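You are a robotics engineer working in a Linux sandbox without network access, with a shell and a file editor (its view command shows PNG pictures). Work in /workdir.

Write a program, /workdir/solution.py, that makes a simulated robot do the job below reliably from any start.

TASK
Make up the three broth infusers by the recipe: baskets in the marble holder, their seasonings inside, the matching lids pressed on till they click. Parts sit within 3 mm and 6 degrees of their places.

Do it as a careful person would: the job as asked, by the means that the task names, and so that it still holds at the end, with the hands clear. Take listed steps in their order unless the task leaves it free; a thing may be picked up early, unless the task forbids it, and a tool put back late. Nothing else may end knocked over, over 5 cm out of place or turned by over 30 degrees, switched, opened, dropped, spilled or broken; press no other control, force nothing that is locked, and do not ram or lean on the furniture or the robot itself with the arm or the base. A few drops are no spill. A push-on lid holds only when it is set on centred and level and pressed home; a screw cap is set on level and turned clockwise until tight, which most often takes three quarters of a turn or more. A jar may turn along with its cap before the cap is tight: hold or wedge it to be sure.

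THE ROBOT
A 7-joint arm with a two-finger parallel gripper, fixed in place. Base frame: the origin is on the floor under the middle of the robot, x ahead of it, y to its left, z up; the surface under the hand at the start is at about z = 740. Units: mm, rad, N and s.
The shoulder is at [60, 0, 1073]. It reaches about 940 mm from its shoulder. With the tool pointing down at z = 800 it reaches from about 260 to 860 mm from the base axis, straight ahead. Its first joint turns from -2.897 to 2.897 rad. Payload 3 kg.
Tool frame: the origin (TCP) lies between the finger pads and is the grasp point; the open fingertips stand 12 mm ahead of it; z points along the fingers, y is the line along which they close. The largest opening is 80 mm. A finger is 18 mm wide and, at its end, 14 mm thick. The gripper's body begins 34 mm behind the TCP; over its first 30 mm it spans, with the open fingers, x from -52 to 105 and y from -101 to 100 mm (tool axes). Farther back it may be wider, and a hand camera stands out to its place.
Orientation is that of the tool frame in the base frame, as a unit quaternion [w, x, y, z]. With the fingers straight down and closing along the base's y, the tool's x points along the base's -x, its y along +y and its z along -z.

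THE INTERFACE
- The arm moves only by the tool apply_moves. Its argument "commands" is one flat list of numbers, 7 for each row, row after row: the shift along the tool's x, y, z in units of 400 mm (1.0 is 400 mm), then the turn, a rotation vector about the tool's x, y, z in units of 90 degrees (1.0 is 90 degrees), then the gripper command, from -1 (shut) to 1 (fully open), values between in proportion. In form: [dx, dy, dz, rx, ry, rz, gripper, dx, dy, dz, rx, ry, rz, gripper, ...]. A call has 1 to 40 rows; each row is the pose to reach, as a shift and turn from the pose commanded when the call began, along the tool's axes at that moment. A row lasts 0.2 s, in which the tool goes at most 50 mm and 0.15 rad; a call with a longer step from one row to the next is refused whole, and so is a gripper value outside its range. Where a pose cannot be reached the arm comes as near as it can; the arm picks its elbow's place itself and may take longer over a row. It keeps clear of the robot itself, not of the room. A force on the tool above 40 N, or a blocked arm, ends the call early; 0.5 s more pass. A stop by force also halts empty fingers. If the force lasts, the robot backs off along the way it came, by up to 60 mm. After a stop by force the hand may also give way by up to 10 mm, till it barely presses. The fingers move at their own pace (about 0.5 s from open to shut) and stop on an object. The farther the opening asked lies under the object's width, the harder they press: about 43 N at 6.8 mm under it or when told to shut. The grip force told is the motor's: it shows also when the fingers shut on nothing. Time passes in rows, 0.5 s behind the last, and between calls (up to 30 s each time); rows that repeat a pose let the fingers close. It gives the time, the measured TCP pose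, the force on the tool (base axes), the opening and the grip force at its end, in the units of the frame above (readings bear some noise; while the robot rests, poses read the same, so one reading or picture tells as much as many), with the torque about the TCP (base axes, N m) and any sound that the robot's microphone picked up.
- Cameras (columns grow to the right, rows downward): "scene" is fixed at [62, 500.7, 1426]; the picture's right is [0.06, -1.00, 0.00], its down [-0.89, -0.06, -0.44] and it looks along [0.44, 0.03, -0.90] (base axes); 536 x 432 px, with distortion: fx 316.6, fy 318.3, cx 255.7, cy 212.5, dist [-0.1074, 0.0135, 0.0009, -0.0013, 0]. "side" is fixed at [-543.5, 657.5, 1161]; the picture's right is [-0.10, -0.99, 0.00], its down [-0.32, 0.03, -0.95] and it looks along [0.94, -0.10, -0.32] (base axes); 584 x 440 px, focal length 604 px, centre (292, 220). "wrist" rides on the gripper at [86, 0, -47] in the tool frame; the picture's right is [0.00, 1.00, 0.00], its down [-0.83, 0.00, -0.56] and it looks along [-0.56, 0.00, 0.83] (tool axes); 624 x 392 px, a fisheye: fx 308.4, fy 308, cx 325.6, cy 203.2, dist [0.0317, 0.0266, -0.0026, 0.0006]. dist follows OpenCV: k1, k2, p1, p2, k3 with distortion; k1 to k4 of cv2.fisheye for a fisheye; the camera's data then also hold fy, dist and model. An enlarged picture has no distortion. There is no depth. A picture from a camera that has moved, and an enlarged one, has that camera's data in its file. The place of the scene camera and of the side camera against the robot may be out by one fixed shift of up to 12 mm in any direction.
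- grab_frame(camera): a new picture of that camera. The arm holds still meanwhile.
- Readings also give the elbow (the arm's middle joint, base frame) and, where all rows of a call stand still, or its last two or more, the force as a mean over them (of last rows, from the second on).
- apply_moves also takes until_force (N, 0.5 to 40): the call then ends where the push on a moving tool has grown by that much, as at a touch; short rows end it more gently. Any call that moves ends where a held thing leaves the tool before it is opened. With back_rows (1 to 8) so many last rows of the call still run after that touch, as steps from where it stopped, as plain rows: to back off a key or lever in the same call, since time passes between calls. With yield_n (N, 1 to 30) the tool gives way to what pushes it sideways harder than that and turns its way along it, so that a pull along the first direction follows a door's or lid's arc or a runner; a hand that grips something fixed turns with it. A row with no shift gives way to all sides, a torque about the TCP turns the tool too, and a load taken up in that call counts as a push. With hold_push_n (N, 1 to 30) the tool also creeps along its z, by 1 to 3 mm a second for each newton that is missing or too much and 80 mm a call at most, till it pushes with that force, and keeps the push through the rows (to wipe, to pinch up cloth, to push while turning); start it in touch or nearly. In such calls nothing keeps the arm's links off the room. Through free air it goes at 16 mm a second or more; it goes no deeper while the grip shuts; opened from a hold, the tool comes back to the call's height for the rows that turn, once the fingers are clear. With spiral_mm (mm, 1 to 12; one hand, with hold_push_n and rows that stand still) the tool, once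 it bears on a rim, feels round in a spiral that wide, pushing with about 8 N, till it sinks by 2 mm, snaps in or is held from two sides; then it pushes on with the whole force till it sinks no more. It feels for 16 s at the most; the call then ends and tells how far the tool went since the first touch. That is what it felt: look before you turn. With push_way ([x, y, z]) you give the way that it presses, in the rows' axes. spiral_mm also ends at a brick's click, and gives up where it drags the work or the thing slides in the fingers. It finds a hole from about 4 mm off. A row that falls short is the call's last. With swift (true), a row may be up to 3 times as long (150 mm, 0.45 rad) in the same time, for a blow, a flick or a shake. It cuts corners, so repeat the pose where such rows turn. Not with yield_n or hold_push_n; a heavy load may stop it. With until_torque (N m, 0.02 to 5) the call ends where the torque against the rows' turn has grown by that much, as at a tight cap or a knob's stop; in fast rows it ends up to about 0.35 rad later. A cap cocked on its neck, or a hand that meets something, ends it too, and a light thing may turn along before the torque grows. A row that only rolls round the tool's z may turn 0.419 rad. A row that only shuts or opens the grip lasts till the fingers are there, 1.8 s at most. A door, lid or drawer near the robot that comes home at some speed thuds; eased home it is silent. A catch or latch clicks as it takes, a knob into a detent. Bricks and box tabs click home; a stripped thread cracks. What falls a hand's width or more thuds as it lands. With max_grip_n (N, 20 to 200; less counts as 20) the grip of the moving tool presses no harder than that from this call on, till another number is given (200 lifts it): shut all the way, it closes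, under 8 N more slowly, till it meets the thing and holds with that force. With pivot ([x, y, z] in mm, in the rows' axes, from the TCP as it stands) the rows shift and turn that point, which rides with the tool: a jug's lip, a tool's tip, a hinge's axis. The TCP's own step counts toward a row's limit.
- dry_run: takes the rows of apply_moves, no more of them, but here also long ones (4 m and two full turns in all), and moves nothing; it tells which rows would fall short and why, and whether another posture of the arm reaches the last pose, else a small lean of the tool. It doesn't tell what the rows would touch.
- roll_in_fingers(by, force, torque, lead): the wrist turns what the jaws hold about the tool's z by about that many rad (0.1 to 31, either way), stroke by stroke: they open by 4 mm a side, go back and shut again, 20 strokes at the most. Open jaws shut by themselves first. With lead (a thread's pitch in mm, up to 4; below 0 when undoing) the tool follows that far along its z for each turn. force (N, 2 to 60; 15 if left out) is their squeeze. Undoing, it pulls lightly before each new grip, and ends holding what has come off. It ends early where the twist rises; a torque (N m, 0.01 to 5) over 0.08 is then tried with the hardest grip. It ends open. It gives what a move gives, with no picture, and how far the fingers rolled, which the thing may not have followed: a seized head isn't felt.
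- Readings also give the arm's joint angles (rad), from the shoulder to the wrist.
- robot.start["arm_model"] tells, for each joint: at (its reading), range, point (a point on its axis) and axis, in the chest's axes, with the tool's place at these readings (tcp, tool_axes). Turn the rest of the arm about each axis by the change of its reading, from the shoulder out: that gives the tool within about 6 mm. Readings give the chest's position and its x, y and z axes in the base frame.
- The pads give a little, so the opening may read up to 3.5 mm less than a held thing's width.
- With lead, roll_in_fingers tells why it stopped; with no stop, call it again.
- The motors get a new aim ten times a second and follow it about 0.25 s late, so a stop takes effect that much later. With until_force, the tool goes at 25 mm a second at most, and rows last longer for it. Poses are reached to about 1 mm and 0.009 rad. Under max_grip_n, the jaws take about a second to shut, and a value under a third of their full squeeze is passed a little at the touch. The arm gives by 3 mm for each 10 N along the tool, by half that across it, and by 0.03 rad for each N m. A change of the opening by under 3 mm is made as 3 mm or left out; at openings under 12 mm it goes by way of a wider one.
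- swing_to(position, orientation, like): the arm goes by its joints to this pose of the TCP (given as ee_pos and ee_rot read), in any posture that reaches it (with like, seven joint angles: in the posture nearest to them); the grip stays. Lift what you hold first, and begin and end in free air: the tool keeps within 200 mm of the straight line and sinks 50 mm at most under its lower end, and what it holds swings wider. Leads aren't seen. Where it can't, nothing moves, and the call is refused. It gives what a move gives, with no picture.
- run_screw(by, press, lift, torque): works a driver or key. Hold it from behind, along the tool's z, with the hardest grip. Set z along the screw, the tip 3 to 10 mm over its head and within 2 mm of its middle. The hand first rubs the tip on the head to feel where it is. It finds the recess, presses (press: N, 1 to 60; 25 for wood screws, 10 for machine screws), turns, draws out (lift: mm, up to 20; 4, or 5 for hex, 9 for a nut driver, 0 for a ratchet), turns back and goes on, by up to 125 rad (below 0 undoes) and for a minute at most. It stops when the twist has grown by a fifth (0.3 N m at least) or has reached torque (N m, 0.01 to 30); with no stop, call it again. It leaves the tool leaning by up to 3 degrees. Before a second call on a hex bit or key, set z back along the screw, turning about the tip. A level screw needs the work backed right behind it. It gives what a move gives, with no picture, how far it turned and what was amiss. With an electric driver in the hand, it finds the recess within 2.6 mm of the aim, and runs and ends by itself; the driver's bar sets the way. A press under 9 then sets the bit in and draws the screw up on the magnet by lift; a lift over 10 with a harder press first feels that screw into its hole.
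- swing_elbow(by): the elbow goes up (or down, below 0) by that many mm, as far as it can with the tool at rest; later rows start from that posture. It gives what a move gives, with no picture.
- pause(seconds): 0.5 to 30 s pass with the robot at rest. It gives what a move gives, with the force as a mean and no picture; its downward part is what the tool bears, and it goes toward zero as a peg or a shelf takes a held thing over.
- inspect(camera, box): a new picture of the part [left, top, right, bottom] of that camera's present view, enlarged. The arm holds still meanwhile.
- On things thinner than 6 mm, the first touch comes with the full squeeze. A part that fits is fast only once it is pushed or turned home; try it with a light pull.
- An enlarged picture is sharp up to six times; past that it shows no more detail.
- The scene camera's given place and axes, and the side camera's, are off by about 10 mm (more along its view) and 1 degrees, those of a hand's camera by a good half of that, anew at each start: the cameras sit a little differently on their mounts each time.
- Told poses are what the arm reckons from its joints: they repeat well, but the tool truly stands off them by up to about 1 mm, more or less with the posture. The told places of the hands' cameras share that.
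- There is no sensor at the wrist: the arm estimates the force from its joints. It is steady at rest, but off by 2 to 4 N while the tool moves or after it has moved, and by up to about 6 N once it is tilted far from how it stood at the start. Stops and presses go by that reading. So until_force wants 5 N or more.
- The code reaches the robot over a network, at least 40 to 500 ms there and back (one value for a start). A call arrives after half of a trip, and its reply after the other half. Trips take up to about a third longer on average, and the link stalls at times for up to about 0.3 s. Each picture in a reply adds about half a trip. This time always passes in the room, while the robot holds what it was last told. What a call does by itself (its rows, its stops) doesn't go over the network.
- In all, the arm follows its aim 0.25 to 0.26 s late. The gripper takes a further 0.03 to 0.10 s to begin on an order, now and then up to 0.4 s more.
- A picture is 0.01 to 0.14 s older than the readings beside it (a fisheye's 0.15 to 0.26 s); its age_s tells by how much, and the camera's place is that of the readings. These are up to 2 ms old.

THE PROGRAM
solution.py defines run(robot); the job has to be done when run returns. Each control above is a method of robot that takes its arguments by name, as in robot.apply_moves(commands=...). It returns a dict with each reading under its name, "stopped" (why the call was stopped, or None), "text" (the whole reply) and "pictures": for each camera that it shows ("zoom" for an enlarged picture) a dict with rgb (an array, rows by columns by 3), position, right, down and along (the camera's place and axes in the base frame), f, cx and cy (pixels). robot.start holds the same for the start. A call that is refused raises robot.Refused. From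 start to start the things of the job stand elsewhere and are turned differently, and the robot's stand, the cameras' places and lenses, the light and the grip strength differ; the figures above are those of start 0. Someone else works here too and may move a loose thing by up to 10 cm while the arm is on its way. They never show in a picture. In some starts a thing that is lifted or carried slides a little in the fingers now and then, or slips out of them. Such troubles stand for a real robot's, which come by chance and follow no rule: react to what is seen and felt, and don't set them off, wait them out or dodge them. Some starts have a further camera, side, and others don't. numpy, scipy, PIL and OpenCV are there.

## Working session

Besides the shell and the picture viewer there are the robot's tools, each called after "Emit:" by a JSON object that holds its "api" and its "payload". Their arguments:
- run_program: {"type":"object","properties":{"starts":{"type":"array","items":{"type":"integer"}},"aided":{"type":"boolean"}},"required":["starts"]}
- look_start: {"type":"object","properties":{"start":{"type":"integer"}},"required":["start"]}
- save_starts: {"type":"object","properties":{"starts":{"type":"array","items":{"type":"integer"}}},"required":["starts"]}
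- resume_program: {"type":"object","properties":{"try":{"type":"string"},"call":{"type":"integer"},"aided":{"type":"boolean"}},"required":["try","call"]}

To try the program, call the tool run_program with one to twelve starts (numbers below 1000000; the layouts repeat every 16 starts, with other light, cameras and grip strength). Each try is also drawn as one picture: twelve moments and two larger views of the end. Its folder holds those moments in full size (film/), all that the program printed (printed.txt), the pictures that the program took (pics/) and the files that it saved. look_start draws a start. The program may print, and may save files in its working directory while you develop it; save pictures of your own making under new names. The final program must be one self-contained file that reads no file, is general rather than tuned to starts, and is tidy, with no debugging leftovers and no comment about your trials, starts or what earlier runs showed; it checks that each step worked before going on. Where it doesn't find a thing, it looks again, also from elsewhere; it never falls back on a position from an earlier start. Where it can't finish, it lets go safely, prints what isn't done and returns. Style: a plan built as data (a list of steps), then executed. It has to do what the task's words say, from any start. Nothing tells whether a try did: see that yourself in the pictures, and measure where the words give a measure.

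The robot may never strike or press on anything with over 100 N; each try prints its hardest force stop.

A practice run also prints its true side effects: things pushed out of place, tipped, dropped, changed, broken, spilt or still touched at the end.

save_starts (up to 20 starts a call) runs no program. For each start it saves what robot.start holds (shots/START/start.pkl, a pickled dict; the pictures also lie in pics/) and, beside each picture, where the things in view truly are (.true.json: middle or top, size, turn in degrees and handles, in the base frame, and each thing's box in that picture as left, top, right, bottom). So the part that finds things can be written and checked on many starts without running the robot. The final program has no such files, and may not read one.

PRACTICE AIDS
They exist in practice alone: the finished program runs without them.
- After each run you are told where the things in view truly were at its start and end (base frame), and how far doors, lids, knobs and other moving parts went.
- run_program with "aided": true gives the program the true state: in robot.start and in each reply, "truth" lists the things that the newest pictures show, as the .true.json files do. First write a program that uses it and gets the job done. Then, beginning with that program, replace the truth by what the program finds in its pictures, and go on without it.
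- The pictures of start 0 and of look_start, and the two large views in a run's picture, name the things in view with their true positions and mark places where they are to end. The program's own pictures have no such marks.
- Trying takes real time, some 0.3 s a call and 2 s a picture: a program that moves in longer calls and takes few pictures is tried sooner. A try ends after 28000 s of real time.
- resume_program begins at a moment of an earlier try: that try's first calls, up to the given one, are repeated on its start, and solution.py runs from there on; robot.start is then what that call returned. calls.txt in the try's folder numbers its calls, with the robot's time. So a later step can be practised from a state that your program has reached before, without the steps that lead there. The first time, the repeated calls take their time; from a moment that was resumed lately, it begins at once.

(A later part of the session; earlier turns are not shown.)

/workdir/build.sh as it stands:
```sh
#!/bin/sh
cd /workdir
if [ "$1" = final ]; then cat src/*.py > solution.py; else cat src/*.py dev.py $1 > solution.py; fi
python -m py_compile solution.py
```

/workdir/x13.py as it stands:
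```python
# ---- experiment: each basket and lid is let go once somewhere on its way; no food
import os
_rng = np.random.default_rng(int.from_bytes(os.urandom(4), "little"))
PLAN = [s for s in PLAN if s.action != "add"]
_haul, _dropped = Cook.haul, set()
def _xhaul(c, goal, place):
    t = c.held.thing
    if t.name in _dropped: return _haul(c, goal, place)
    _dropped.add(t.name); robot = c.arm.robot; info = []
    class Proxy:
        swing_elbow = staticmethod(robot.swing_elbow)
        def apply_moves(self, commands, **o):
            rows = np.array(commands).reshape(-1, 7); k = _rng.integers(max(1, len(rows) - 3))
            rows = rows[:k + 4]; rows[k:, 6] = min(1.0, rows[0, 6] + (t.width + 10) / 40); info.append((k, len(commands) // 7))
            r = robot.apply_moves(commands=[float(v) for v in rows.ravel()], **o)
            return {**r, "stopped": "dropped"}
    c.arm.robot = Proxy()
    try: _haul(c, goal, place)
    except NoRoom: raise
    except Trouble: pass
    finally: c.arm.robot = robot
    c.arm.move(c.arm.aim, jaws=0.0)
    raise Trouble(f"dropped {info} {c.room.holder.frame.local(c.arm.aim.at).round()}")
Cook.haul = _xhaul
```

View /workdir/v/a.png

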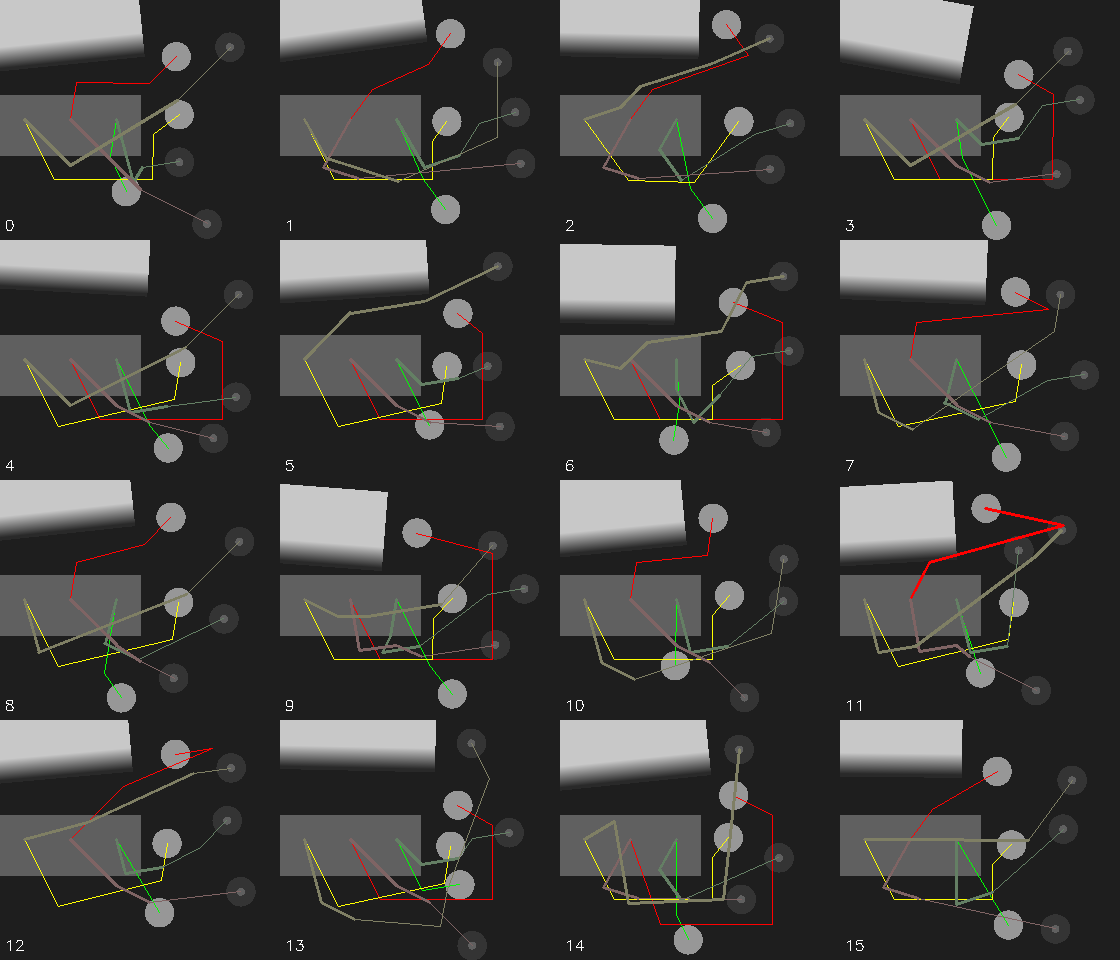

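```bash
cd /workdir && cp -r src src_079; (timeout 560 python fake.py 3 1 0 > f1.txt 2>&1 &) ; timeout 560 python fake.py 5 1 1 > f2.txt 2>&1; sleep 5; echo still; cut -c1-170 f1.txt | tr '\n' ';'; echo; echo moved; cut -c1-200 f2.txt
```

```text
still
0 3 top869 22s ;1 3 top869 23s ;2 3 top870 20s ;3 3 top869 21s ;4 3 top869 27s ;5 3 top870 27s ;6 3 top920 33s ;
moved
0 5 top869 9s 
1 5 top867 8s 
2 5 top870 10s 
3 5 top870 9s 
4 5 top870 8s 
5 5 top869 9s 
6 5 top870 14s 
7 5 top867 8s 
8 5 top868 9s 
9 5 top878 12s 
10 5 top867 14s 
11 5 top878 16s 
12 5 top869 16s 
13 5 top869 12s 
14 5 top868 13s 
15 5 top867 13s 
```

```bash
cd /workdir && timeout 500 python fake.py 11 2 1 > f2.txt 2>&1; echo still; cut -c1-170 f1.txt | tr '\n' ';'; echo; echo moved; wc -l f2.txt; grep -E '!!|\?|Error' f2.txt | cut -c1-200; ./build.sh x13.py; python - <<'E'
s=open('/workdir/x13.py').read()
s=s.replace("info.append((k, len(commands) // 7))","info.append(f'{k}/{len(commands) // 7}')").replace("{info}","{info[0]}")
open('/workdir/x13.py','w').write(s)
E
./build.sh x13.py; awk 'length>130' src/*.py | wc -l
```

```text
still
0 3 top869 22s ;1 3 top869 23s ;2 3 top870 20s ;3 3 top869 21s ;4 3 top869 27s ;5 3 top870 27s ;6 3 top920 33s ;7 3 top870 31s ;8 3 top869 31s ;9 3 top869 26s ;10 3 top868 30s ;11 3 top870 38s ;12 3 top878 32s ;13 3 top870 40s ;14 3 top920 35s ;15 3 top869 37s ;
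moved
32 f2.txt
1
```

```bash
cd /workdir; ./build.sh x13.py; awk 'length>130 {print FILENAME": "$0}' src/*.py; tail -c 700 solution.py
```

```text
src/80_cook.py:                     and all(apart(pose.at, basket.at) > 60 for colour, basket in room.baskets.items() if colour not in room.lids)):
swing_elbow)
        def apply_moves(self, commands, **o):
            rows = np.array(commands).reshape(-1, 7); k = _rng.integers(max(1, len(rows) - 3))
            rows = rows[:k + 4]; rows[k:, 6] = min(1.0, rows[0, 6] + (t.width + 10) / 40); info.append(f'{k}/{len(commands) // 7}')
            r = robot.apply_moves(commands=[float(v) for v in rows.ravel()], **o)
            return {**r, "stopped": "dropped"}
    c.arm.robot = Proxy()
    try: _haul(c, goal, place)
    except NoRoom: raise
    except Trouble: pass
    finally: c.arm.robot = robot
    c.arm.move(c.arm.aim, jaws=0.0)
    raise Trouble(f"dropped {info[0]} {c.room.holder.frame.local(c.arm.aim.at).round()}")
Cook.haul = _xhaul
```

Emit:
{"api": "run_program", "payload": {"starts": [3,4,7,9,11,12,14,15]}}

```text
start 3: the program ran to its end; ended at 427 s after 230 calls; force stops 0; side effects: none; picture: runs/079_start3/film.png
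truly, at the start (base frame, mm): yellow infuser basket middle [578.0, 454.0, 767.0], turned -47.0 degrees; bouillon cube middle [221.0, 836.0, 759.0], turned -69.0 degrees; ginger chunk middle [212.0, 752.0, 760.0], turned -56.0 degrees; lime chunk middle [203.0, 667.0, 761.0], turned -43.0 degrees; spring onion chunk middle [81.0, 723.0, 760.0], turned -30.0 degrees; red infuser basket middle [654.0, 502.0, 767.0], turned -58.0 degrees; bouillon cube middle [259.0, 789.0, 759.0], turned -67.0 degrees; small peeled clove middle [128.0, 761.0, 760.0], turned -54.0 degrees; lemongrass chunk middle [156.0, 630.0, 759.0], turned -41.0 degrees; red cherry pepper middle [249.0, 704.0, 760.0], turned -28.0 degrees; green infuser basket middle [410.0, 317.0, 767.0], turned -21.0 degrees; bouillon cube middle [296.0, 742.0, 759.0], turned -65.0 degrees; carrot chunk middle [165.0, 714.0, 759.0], turned -52.0 degrees; mushroom cap middle [118.0, 676.0, 760.0], turned -39.0 degrees; small shallot middle [174.0, 798.0, 760.0], turned -76.0 degrees; yellow infuser lid middle [756.0, 463.0, 755.0], turned -26.0 degrees
truly, at the end (base frame, mm): yellow infuser basket middle [370.0, 657.0, 777.0], turned -46.0 degrees; bouillon cube middle [221.0, 836.0, 759.0], turned -69.0 degrees; ginger chunk middle [212.0, 752.0, 760.0], turned -56.0 degrees; lime chunk middle [203.0, 667.0, 761.0], turned -43.0 degrees; spring onion chunk middle [81.0, 723.0, 760.0], turned -30.0 degrees; red infuser basket middle [436.0, 590.0, 777.0], turned -60.0 degrees; bouillon cube middle [259.0, 789.0, 759.0], turned -67.0 degrees; small peeled clove middle [128.0, 761.0, 760.0], turned -54.0 degrees; lemongrass chunk middle [156.0, 630.0, 759.0], turned -41.0 degrees; red cherry pepper middle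 [249.0, 704.0, 760.0], turned -28.0 degrees; green infuser basket middle [501.0, 526.0, 777.0], turned -29.0 degrees; bouillon cube middle [296.0, 742.0, 759.0], turned -65.0 degrees; carrot chunk middle [165.0, 714.0, 759.0], turned -52.0 degrees; mushroom cap middle [118.0, 676.0, 760.0], turned -39.0 degrees; small shallot middle [174.0, 798.0, 760.0], turned -76.0 degrees; yellow infuser lid middle [370.0, 657.0, 813.0], turned -42.0 degrees
Could not seat the basket of the green infuser: dropped 2/16 [ 111. -110.   67.].
Could not seat the basket of the red infuser: dropped 4/31 [285. -22.  67.].
Could not seat the basket of the yellow infuser: dropped 8/26 [  66. -119.   67.].
Could not press the lid of the green infuser: dropped 9/18 [ 139. -103.   82.].
Could not press the lid of the red infuser: dropped 12/17 [  34. -125.   96.].
Could not press the lid of the yellow infuser: dropped 20/26 [ -63. -108.  101.].

start 4: the program ran to its end; ended at 431 s after 238 calls; force stops 0; side effects: none; picture: runs/079_start4/film.png
truly, at the start (base frame, mm): yellow infuser basket middle [586.0, 431.0, 767.0], turned -38.0 degrees; bouillon cube middle [240.0, 855.0, 759.0], turned -73.0 degrees; ginger chunk middle [225.0, 772.0, 760.0], turned -60.0 degrees; lime chunk middle [211.0, 688.0, 761.0], turned -47.0 degrees; spring onion chunk middle [93.0, 752.0, 760.0], turned -34.0 degrees; red infuser basket middle [638.0, 498.0, 767.0], turned -32.0 degrees; bouillon cube middle [275.0, 806.0, 759.0], turned -71.0 degrees; small peeled clove middle [142.0, 786.0, 760.0], turned -58.0 degrees; lemongrass chunk middle [162.0, 654.0, 759.0], turned -45.0 degrees; red cherry pepper middle [260.0, 723.0, 760.0], turned -32.0 degrees; green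 infuser basket middle [448.0, 330.0, 767.0], turned -23.0 degrees; bouillon cube middle [309.0, 757.0, 759.0], turned -69.0 degrees; carrot chunk middle [176.0, 737.0, 759.0], turned -56.0 degrees; mushroom cap middle [127.0, 703.0, 760.0], turned -43.0 degrees; small shallot middle [191.0, 821.0, 760.0], turned -80.0 degrees; yellow infuser lid middle [764.0, 447.0, 755.0], turned -31.0 degrees
truly, at the end (base frame, mm): yellow infuser basket middle [370.0, 656.0, 777.0], turned -42.0 degrees; bouillon cube middle [240.0, 855.0, 759.0], turned -73.0 degrees; ginger chunk middle [225.0, 772.0, 760.0], turned -60.0 degrees; lime chunk middle [211.0, 688.0, 761.0], turned -47.0 degrees; spring onion chunk middle [93.0, 752.0, 760.0], turned -34.0 degrees; red infuser basket middle [436.0, 592.0, 777.0], turned -32.0 degrees; bouillon cube middle [275.0, 806.0, 759.0], turned -71.0 degrees; small peeled clove middle [142.0, 786.0, 760.0], turned -58.0 degrees; lemongrass chunk middle [162.0, 654.0, 759.0], turned -45.0 degrees; red cherry pepper middle [260.0, 723.0, 760.0], turned -32.0 degrees; green infuser basket middle [501.0, 525.0, 777.0], turned 27.0 degrees; bouillon cube middle [309.0, 757.0, 759.0], turned -69.0 degrees; carrot chunk middle [176.0, 737.0, 759.0], turned -56.0 degrees; mushroom cap middle [127.0, 703.0, 760.0], turned -43.0 degrees; small shallot middle [191.0, 821.0, 760.0], turned -80.0 degrees; yellow infuser lid middle [370.0, 656.0, 813.0], turned -31.0 degrees
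Could not seat the basket of the green infuser: dropped 6/15 [101. -19.  69.].
Could not seat the basket of the green infuser: stopped in row 4: the held thing left the tool; the commanded pose is now the measured one.
Could not seat the basket of the red infuser: dropped 18/33 [  85. -120.   67.].
Could not seat the basket of the yellow infuser: dropped 18/25 [-48. -85.  68.].
Could not press the lid of the green infuser: dropped 6/15 [ 140. -104.   82.].
Could not press the lid of the red infuser: dropped 1/17 [ 196. -135.   39.].
Could not press the lid of the yellow infuser: dropped 0/26 [281.  77.  42.].

start 7: the program ran to its end; ended at 422 s after 229 calls; force stops 0; side effects: none; picture: runs/079_start7/film.png
truly, at the start (base frame, mm): yellow infuser basket middle [585.0, 428.0, 767.0], turned -44.0 degrees; bouillon cube middle [221.0, 829.0, 759.0], turned -69.0 degrees; ginger chunk middle [212.0, 745.0, 760.0], turned -56.0 degrees; lime chunk middle [204.0, 660.0, 761.0], turned -43.0 degrees; spring onion chunk middle [81.0, 715.0, 760.0], turned -30.0 degrees; red infuser basket middle [681.0, 537.0, 767.0], turned -35.0 degrees; bouillon cube middle [259.0, 782.0, 759.0], turned -67.0 degrees; small peeled clove middle [128.0, 753.0, 760.0], turned -54.0 degrees; lemongrass chunk middle [157.0, 622.0, 759.0], turned -41.0 degrees; red cherry pepper middle [250.0, 698.0, 760.0], turned -28.0 degrees; green infuser basket middle [433.0, 318.0, 767.0], turned -39.0 degrees; bouillon cube middle [297.0, 736.0, 759.0], turned -65.0 degrees; carrot chunk middle [166.0, 706.0, 759.0], turned -52.0 degrees; mushroom cap middle [119.0, 669.0, 760.0], turned -39.0 degrees; small shallot middle [174.0, 791.0, 760.0], turned -76.0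 degrees; yellow infuser lid middle [739.0, 471.0, 755.0], turned -42.0 degrees
truly, at the end (base frame, mm): yellow infuser basket middle [370.0, 657.0, 777.0], turned -43.0 degrees; bouillon cube middle [221.0, 829.0, 759.0], turned -69.0 degrees; ginger chunk middle [212.0, 745.0, 760.0], turned -56.0 degrees; lime chunk middle [204.0, 660.0, 761.0], turned -43.0 degrees; spring onion chunk middle [81.0, 715.0, 760.0], turned -30.0 degrees; red infuser basket middle [436.0, 591.0, 777.0], turned -37.0 degrees; bouillon cube middle [259.0, 782.0, 759.0], turned -67.0 degrees; small peeled clove middle [128.0, 753.0, 760.0], turned -54.0 degrees; lemongrass chunk middle [157.0, 622.0, 759.0], turned -41.0 degrees; red cherry pepper middle [250.0, 698.0, 760.0], turned -28.0 degrees; green infuser basket middle [500.0, 526.0, 777.0], turned -31.0 degrees; bouillon cube middle [297.0, 736.0, 759.0], turned -65.0 degrees; carrot chunk middle [166.0, 706.0, 759.0], turned -52.0 degrees; mushroom cap middle [119.0, 669.0, 760.0], turned -39.0 degrees; small shallot middle [174.0, 791.0, 760.0], turned -76.0 degrees; yellow infuser lid middle [370.0, 657.0, 813.0], turned -47.0 degrees
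Could not seat the basket of the green infuser: dropped 7/14 [92.  1. 69.].
Could not seat the basket of the red infuser: dropped 4/18 [60. 77. 67.].
Could not seat the basket of the yellow infuser: dropped 12/25 [-43. -95.  66.].
Could not press the lid of the green infuser: dropped 9/17 [116. -88.  96.].
Could not press the lid of the red infuser: dropped 6/18 [ 108. -114.   39.].
Could not press the lid of the yellow infuser: dropped 19/28 [ -50. -115.  100.].

start 9: the program ran to its end; ended at 556 s after 293 calls; force stops 0; side effects: none; picture: runs/079_start9/film.png
truly, at the start (base frame, mm): yellow infuser basket middle [580.0, 448.0, 767.0], turned -51.0 degrees; bouillon cube middle [204.0, 835.0, 759.0], turned -64.0 degrees; ginger chunk middle [203.0, 750.0, 760.0], turned -51.0 degrees; lime chunk middle [202.0, 665.0, 761.0], turned -38.0 degrees; spring onion chunk middle [75.0, 709.0, 760.0], turned -25.0 degrees; red infuser basket middle [623.0, 592.0, 767.0], turned -17.0 degrees; bouillon cube middle [246.0, 792.0, 759.0], turned -62.0 degrees; small peeled clove middle [118.0, 751.0, 760.0], turned -49.0 degrees; lemongrass chunk middle [159.0, 623.0, 759.0], turned -36.0 degrees; red cherry pepper middle [245.0, 707.0, 760.0], turned -23.0 degrees; green infuser basket middle [447.0, 313.0, 767.0], turned -10.0 degrees; bouillon cube middle [288.0, 749.0, 759.0], turned -60.0 degrees; carrot chunk middle [160.0, 708.0, 759.0], turned -47.0 degrees; mushroom cap middle [117.0, 666.0, 760.0], turned -34.0 degrees; small shallot middle [161.0, 793.0, 760.0], turned -71.0 degrees; yellow infuser lid middle [714.0, 466.0, 755.0], turned -74.0 degrees
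truly, at the end (base frame, mm): yellow infuser basket middle [371.0, 657.0, 777.0], turned -81.0 degrees; bouillon cube middle [204.0, 835.0, 759.0], turned -64.0 degrees; ginger chunk middle [203.0, 750.0, 760.0], turned -51.0 degrees; lime chunk middle [202.0, 665.0, 761.0], turned -38.0 degrees; spring onion chunk middle [75.0, 709.0, 760.0], turned -25.0 degrees; red infuser basket middle [436.0, 592.0, 777.0], turned -63.0 degrees; bouillon cube middle [246.0, 792.0, 759.0], turned -62.0 degrees; small peeled clove middle [118.0, 751.0, 760.0], turned -49.0 degrees; lemongrass chunk middle [159.0, 623.0, 759.0], turned -36.0 degrees; red cherry pepper middle [245.0, 707.0, 760.0], turned -23.0 degrees; green infuser basket middle [501.0, 527.0, 777.0], turned -8.0 degrees; bouillon cube middle [288.0, 749.0, 759.0], turned -60.0 degrees; carrot chunk middle [160.0, 708.0, 759.0], turned -47.0 degrees; mushroom cap middle [117.0, 666.0, 760.0], turned -34.0 degrees; small shallot middle [161.0, 793.0, 760.0], turned -71.0 degrees; yellow infuser lid middle [371.0, 657.0, 813.0], turned -75.0 degrees
Could not seat the basket of the green infuser: dropped 6/15 [102. -18.  68.].
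Could not seat the basket of the red infuser: dropped 26/36 [ 20. -40.  88.].
Could not seat the basket of the red infuser: stopped in row 6: the held thing left the tool; the commanded pose is now the measured one.
Could not seat the basket of the yellow infuser: stopped in row 4: the held thing left the tool; the commanded pose is now the measured one.
Could not seat the basket of the yellow infuser: dropped 6/24 [  48. -118.   67.].
Could not press the lid of the green infuser: dropped 7/19 [138. -95.  39.].
Could not press the lid of the red infuser: dropped 8/17 [  53. -123.   84.].
Could not press the lid of the yellow infuser: dropped 3/20 [197.   5.  41.].

start 11: the program ran to its end; ended at 381 s after 145 calls; force stops 0; side effects: none; picture: runs/079_start11/film.png
truly, at the start (base frame, mm): yellow infuser basket middle [575.0, 439.0, 767.0], turned -27.0 degrees; bouillon cube middle [130.0, 827.0, 759.0], turned -46.0 degrees; ginger chunk middle [155.0, 746.0, 760.0], turned -33.0 degrees; lime chunk middle [180.0, 665.0, 761.0], turned -20.0 degrees; spring onion chunk middle [45.0, 668.0, 760.0], turned -7.0 degrees; red infuser basket middle [673.0, 613.0, 767.0], turned -27.0 degrees; bouillon cube middle [183.0, 799.0, 759.0], turned -44.0 degrees; small peeled clove middle [74.0, 721.0, 760.0], turned -31.0 degrees; lemongrass chunk middle [151.0, 612.0, 759.0], turned -18.0 degrees; red cherry pepper middle [208.0, 718.0, 760.0], turned -5.0 degrees; green infuser basket middle [430.0, 389.0, 767.0], turned -28.0 degrees; bouillon cube middle [236.0, 770.0, 759.0], turned -42.0 degrees; carrot chunk middle [127.0, 693.0, 759.0], turned -29.0 degrees; mushroom cap middle [98.0, 640.0, 760.0], turned -16.0 degrees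; small shallot middle [102.0, 774.0, 760.0], turned -53.0 degrees; yellow infuser lid middle [749.0, 475.0, 755.0], turned -29.0 degrees
truly, at the end (base frame, mm): yellow infuser basket middle [575.0, 439.0, 767.0], turned -27.0 degrees; bouillon cube middle [130.0, 827.0, 759.0], turned -46.0 degrees; ginger chunk middle [155.0, 746.0, 760.0], turned -33.0 degrees; lime chunk middle [180.0, 665.0, 761.0], turned -20.0 degrees; spring onion chunk middle [45.0, 668.0, 760.0], turned -7.0 degrees; red infuser basket middle [712.0, 597.0, 769.0], turned -5.0 degrees; bouillon cube middle [183.0, 799.0, 759.0], turned -44.0 degrees; small peeled clove middle [74.0, 721.0, 760.0], turned -31.0 degrees; lemongrass chunk middle [151.0, 612.0, 759.0], turned -18.0 degrees; red cherry pepper middle [208.0, 718.0, 760.0], turned -5.0 degrees; green infuser basket middle [501.0, 526.0, 777.0], turned 8.0 degrees; bouillon cube middle [236.0, 770.0, 759.0], turned -42.0 degrees; carrot chunk middle [127.0, 693.0, 759.0], turned -29.0 degrees; mushroom cap middle [98.0, 640.0, 760.0], turned -16.0 degrees; small shallot middle [102.0, 774.0, 760.0], turned -53.0 degrees; yellow infuser lid middle [752.0, 465.0, 755.0], turned -25.0 degrees
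Could not seat the basket of the green infuser: dropped 4/12 [93.  0. 68.].
Could not seat the basket of the red infuser: dropped 11/19 [276. 113.  88.].
Could not seat the basket of the red infuser: no room to grip the fallen basket.
Could not seat the basket of the red infuser: no room to grip the fallen basket.
Could not seat the basket of the red infuser: no room to grip the fallen basket.
Could not seat the basket of the red infuser: no room to grip the fallen basket.
Not done: seat the basket of the red infuser.
Not done: seat the basket of the yellow infuser.
Not done: press the lid of the green infuser.
Not done: press the lid of the red infuser.
Not done: press the lid of the yellow infuser.

start 12: the program ran to its end; ended at 463 s after 253 calls; force stops 0; side effects: none; picture: runs/079_start12/film.png
truly, at the start (base frame, mm): yellow infuser basket middle [566.0, 451.0, 767.0], turned -43.0 degrees; bouillon cube middle [163.0, 839.0, 759.0], turned -59.0 degrees; ginger chunk middle [170.0, 755.0, 760.0], turned -46.0 degrees; lime chunk middle [176.0, 670.0, 761.0], turned -33.0 degrees; spring onion chunk middle [46.0, 703.0, 760.0], turned -20.0 degrees; red infuser basket middle [703.0, 563.0, 767.0], turned -51.0 degrees; bouillon cube middle [209.0, 800.0, 759.0], turned -57.0 degrees; small peeled clove middle [85.0, 748.0, 760.0], turned -44.0 degrees; lemongrass chunk middle [137.0, 624.0, 759.0], turned -31.0 degrees; red cherry pepper middle [215.0, 715.0, 760.0], turned -18.0 degrees; green infuser basket middle [458.0, 362.0, 767.0], turned -62.0 degrees; bouillon cube middle [254.0, 761.0, 759.0], turned -55.0 degrees; carrot chunk middle [130.0, 709.0, 759.0], turned -42.0 degrees; mushroom cap middle [91.0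, 663.0, 760.0], turned -29.0 degrees; small shallot middle [124.0, 793.0, 760.0], turned -66.0 degrees; yellow infuser lid middle [763.0, 468.0, 755.0], turned -12.0 degrees
truly, at the end (base frame, mm): yellow infuser basket middle [370.0, 656.0, 777.0], turned -43.0 degrees; bouillon cube middle [163.0, 839.0, 759.0], turned -59.0 degrees; ginger chunk middle [170.0, 755.0, 760.0], turned -46.0 degrees; lime chunk middle [176.0, 670.0, 761.0], turned -33.0 degrees; spring onion chunk middle [46.0, 703.0, 760.0], turned -20.0 degrees; red infuser basket middle [436.0, 592.0, 777.0], turned -52.0 degrees; bouillon cube middle [209.0, 800.0, 759.0], turned -57.0 degrees; small peeled clove middle [85.0, 748.0, 760.0], turned -44.0 degrees; lemongrass chunk middle [137.0, 624.0, 759.0], turned -31.0 degrees; red cherry pepper middle [215.0, 715.0, 760.0], turned -18.0 degrees; green infuser basket middle [501.0, 527.0, 777.0], turned -62.0 degrees; bouillon cube middle [254.0, 761.0, 759.0], turned -55.0 degrees; carrot chunk middle [130.0, 709.0, 759.0], turned -42.0 degrees; mushroom cap middle [91.0, 663.0, 760.0], turned -29.0 degrees; small shallot middle [124.0, 793.0, 760.0], turned -66.0 degrees; yellow infuser lid middle [370.0, 656.0, 813.0], turned -25.0 degrees
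Could not seat the basket of the green infuser: dropped 3/10 [92. -0. 69.].
Could not seat the basket of the red infuser: dropped 5/16 [ 9. 55. 67.].
Could not seat the basket of the yellow infuser: dropped 10/24 [ -33. -119.   67.].
Could not press the lid of the green infuser: dropped 2/16 [223. -35.  39.].
Could not press the lid of the red infuser: dropped 10/19 [  52. -123.   83.].
Could not press the lid of the yellow infuser: dropped 10/21 [ 63. 101.  75.].

start 14: the program ran to its end; ended at 498 s after 256 calls; force stops 0; side effects: none; picture: runs/079_start14/film.png
truly, at the start (base frame, mm): yellow infuser basket middle [728.0, -88.0, 767.0], turned -110.0 degrees; bouillon cube middle [769.0, 481.0, 759.0], turned -111.0 degrees; ginger chunk middle [706.0, 424.0, 760.0], turned -98.0 degrees; lime chunk middle [643.0, 367.0, 761.0], turned -85.0 degrees; spring onion chunk middle [589.0, 490.0, 760.0], turned -72.0 degrees; red infuser basket middle [814.0, -97.0, 767.0], turned -87.0 degrees; bouillon cube middle [766.0, 421.0, 759.0], turned -109.0 degrees; small peeled clove middle [649.0, 487.0, 760.0], turned -96.0 degrees; lemongrass chunk middle [583.0, 371.0, 759.0], turned -83.0 degrees; red cherry pepper middle [702.0, 364.0, 760.0], turned -70.0 degrees; green infuser basket middle [526.0, -6.0, 767.0], turned -100.0 degrees; bouillon cube middle [762.0, 361.0, 759.0], turned -107.0 degrees; carrot chunk middle [646.0, 427.0, 759.0], turned -94.0 degrees; mushroom cap middle [586.0, 431.0, 760.0], turned -81.0 degrees; small shallot middle [709.0, 484.0, 760.0], turned -118.0 degrees; yellow infuser lid middle [905.0, -110.0, 755.0], turned -82.0 degrees
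truly, at the end (base frame, mm): yellow infuser basket middle [726.0, 201.0, 777.0], turned -168.0 degrees; bouillon cube middle [769.0, 481.0, 759.0], turned -111.0 degrees; ginger chunk middle [706.0, 424.0, 760.0], turned -98.0 degrees; lime chunk middle [643.0, 367.0, 761.0], turned -85.0 degrees; spring onion chunk middle [589.0, 490.0, 760.0], turned -72.0 degrees; red infuser basket middle [727.0, 110.0, 777.0], turned -89.0 degrees; bouillon cube middle [766.0, 421.0, 759.0], turned -109.0 degrees; small peeled clove middle [649.0, 487.0, 760.0], turned -96.0 degrees; lemongrass chunk middle [583.0, 371.0, 759.0], turned -83.0 degrees; red cherry pepper middle [702.0, 364.0, 760.0], turned -70.0 degrees; green infuser basket middle [726.0, 17.0, 777.0], turned -90.0 degrees; bouillon cube middle [762.0, 361.0, 759.0], turned -107.0 degrees; carrot chunk middle [646.0, 427.0, 759.0], turned -94.0 degrees; mushroom cap middle [586.0, 431.0, 760.0], turned -81.0 degrees; small shallot middle [709.0, 484.0, 760.0], turned -118.0 degrees; yellow infuser lid middle [726.0, 201.0, 813.0], turned -18.0 degrees
Could not seat the basket of the green infuser: dropped 6/15 [ 92. -21.  68.].
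Could not seat the basket of the red infuser: dropped 2/35 [285.  26.  67.].
Could not seat the basket of the yellow infuser: dropped 22/26 [-93.  -0.  69.].
Could not press the lid of the green infuser: dropped 9/13 [138. -77.  97.].
Could not press the lid of the red infuser: dropped 0/13 [ 158. -131.   40.].
Could not press the lid of the yellow infuser: dropped 17/30 [ 165. -170.   42.].

start 15: the program ran to its end; ended at 522 s after 256 calls; force stops 0; side effects: none; picture: runs/079_start15/film.png
truly, at the start (base frame, mm): yellow infuser basket middle [716.0, -92.0, 767.0], turned -78.0 degrees; bouillon cube middle [785.0, 449.0, 759.0], turned -103.0 degrees; ginger chunk middle [730.0, 385.0, 760.0], turned -90.0 degrees; lime chunk middle [675.0, 320.0, 761.0], turned -77.0 degrees; spring onion chunk middle [606.0, 435.0, 760.0], turned -64.0 degrees; red infuser basket middle [864.0, -63.0, 767.0], turned -117.0 degrees; bouillon cube middle [790.0, 389.0, 759.0], turned -101.0 degrees; small peeled clove middle [665.0, 439.0, 760.0], turned -88.0 degrees; lemongrass chunk middle [615.0, 315.0, 759.0], turned -75.0 degrees; red cherry pepper middle [735.0, 325.0, 760.0], turned -62.0 degrees; green infuser basket middle [556.0, -85.0, 767.0], turned -96.0 degrees; bouillon cube middle [795.0, 330.0, 759.0], turned -99.0 degrees; carrot chunk middle [670.0, 380.0, 759.0], turned -86.0 degrees; mushroom cap middle [611.0, 375.0, 760.0], turned -73.0 degrees; small shallot middle [725.0, 444.0, 760.0], turned -110.0 degrees; yellow infuser lid middle [843.0, -212.0, 755.0], turned -67.0 degrees
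truly, at the end (base frame, mm): yellow infuser basket middle [727.0, 202.0, 777.0], turned -92.0 degrees; bouillon cube middle [785.0, 449.0, 759.0], turned -103.0 degrees; ginger chunk middle [730.0, 385.0, 760.0], turned -90.0 degrees; lime chunk middle [675.0, 320.0, 761.0], turned -77.0 degrees; spring onion chunk middle [606.0, 435.0, 760.0], turned -64.0 degrees; red infuser basket middle [727.0, 110.0, 777.0], turned -136.0 degrees; bouillon cube middle [790.0, 389.0, 759.0], turned -101.0 degrees; small peeled clove middle [665.0, 439.0, 760.0], turned -88.0 degrees; lemongrass chunk middle [615.0, 315.0, 759.0], turned -75.0 degrees; red cherry pepper middle [735.0, 325.0, 760.0], turned -62.0 degrees; green infuser basket middle [727.0, 18.0, 777.0], turned -84.0 degrees; bouillon cube middle [795.0, 330.0, 759.0], turned -99.0 degrees; carrot chunk middle [670.0, 380.0, 759.0], turned -86.0 degrees; mushroom cap middle [611.0, 375.0, 760.0], turned -73.0 degrees; small shallot middle [725.0, 444.0, 760.0], turned -110.0 degrees; yellow infuser lid middle [727.0, 202.0, 813.0], turned -66.0 degrees
Could not seat the basket of the green infuser: dropped 5/11 [92. -0. 70.].
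Could not seat the basket of the red infuser: dropped 0/21 [245. 114.  67.].
Could not seat the basket of the red infuser: stopped in row 7: the held thing left the tool; the commanded pose is now the measured one.
Could not seat the basket of the yellow infuser: dropped 19/25 [-92.   0.  67.].
Could not press the lid of the green infuser: dropped 4/14 [164. -49.  68.].
Could not press the lid of the red infuser: dropped 8/16 [  65. -112.   98.].
Could not press the lid of the yellow infuser: dropped 7/26 [233.  -5.  99.].
```

```bash
cd /workdir && cat build.sh && ls src && grep -n "apart(pose.at, basket.at) > 60" src/80_cook.py && awk 'length>120 {print FILENAME": "FNR": "length}' src/*.py
```

```text
#!/bin/sh
cd /workdir
if [ "$1" = final ]; then cat src/*.py > solution.py; else cat src/*.py dev.py $1 > solution.py; fi
python -m py_compile solution.py
00_head.py
10_geometry.py
20_arm.py
30_view.py
40_fit.py
45_holder.py
50_parts.py
55_room.py
60_seasonings.py
70_space.py
80_cook.py
298:                    and all(apart(pose.at, basket.at) > 60 for colour, basket in room.baskets.items() if colour not in room.lids)):
src/20_arm.py: 72: 121
src/40_fit.py: 29: 122
src/40_fit.py: 35: 126
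src/45_holder.py: 47: 127
src/50_parts.py: 27: 121
src/50_parts.py: 40: 128
src/60_seasonings.py: 58: 124
src/70_space.py: 118: 122
src/70_space.py: 127: 121
src/70_space.py: 132: 122
src/70_space.py: 183: 125
src/70_space.py: 196: 121
src/70_space.py: 226: 122
src/70_space.py: 227: 122
src/70_space.py: 274: 122
src/80_cook.py: 120: 122
src/80_cook.py: 191: 125
src/80_cook.py: 240: 121
src/80_cook.py: 260: 121
src/80_cook.py: 288: 123
src/80_cook.py: 298: 131
src/80_cook.py: 300: 125
```

```bash
cd /workdir && wc -l src/*.py && diff -rq src src_079
```

```text
  110 src/00_head.py
  167 src/10_geometry.py
  106 src/20_arm.py
   90 src/30_view.py
   63 src/40_fit.py
   55 src/45_holder.py
  108 src/50_parts.py
   71 src/55_room.py
   75 src/60_seasonings.py
  310 src/70_space.py
  439 src/80_cook.py
 1594 total
```

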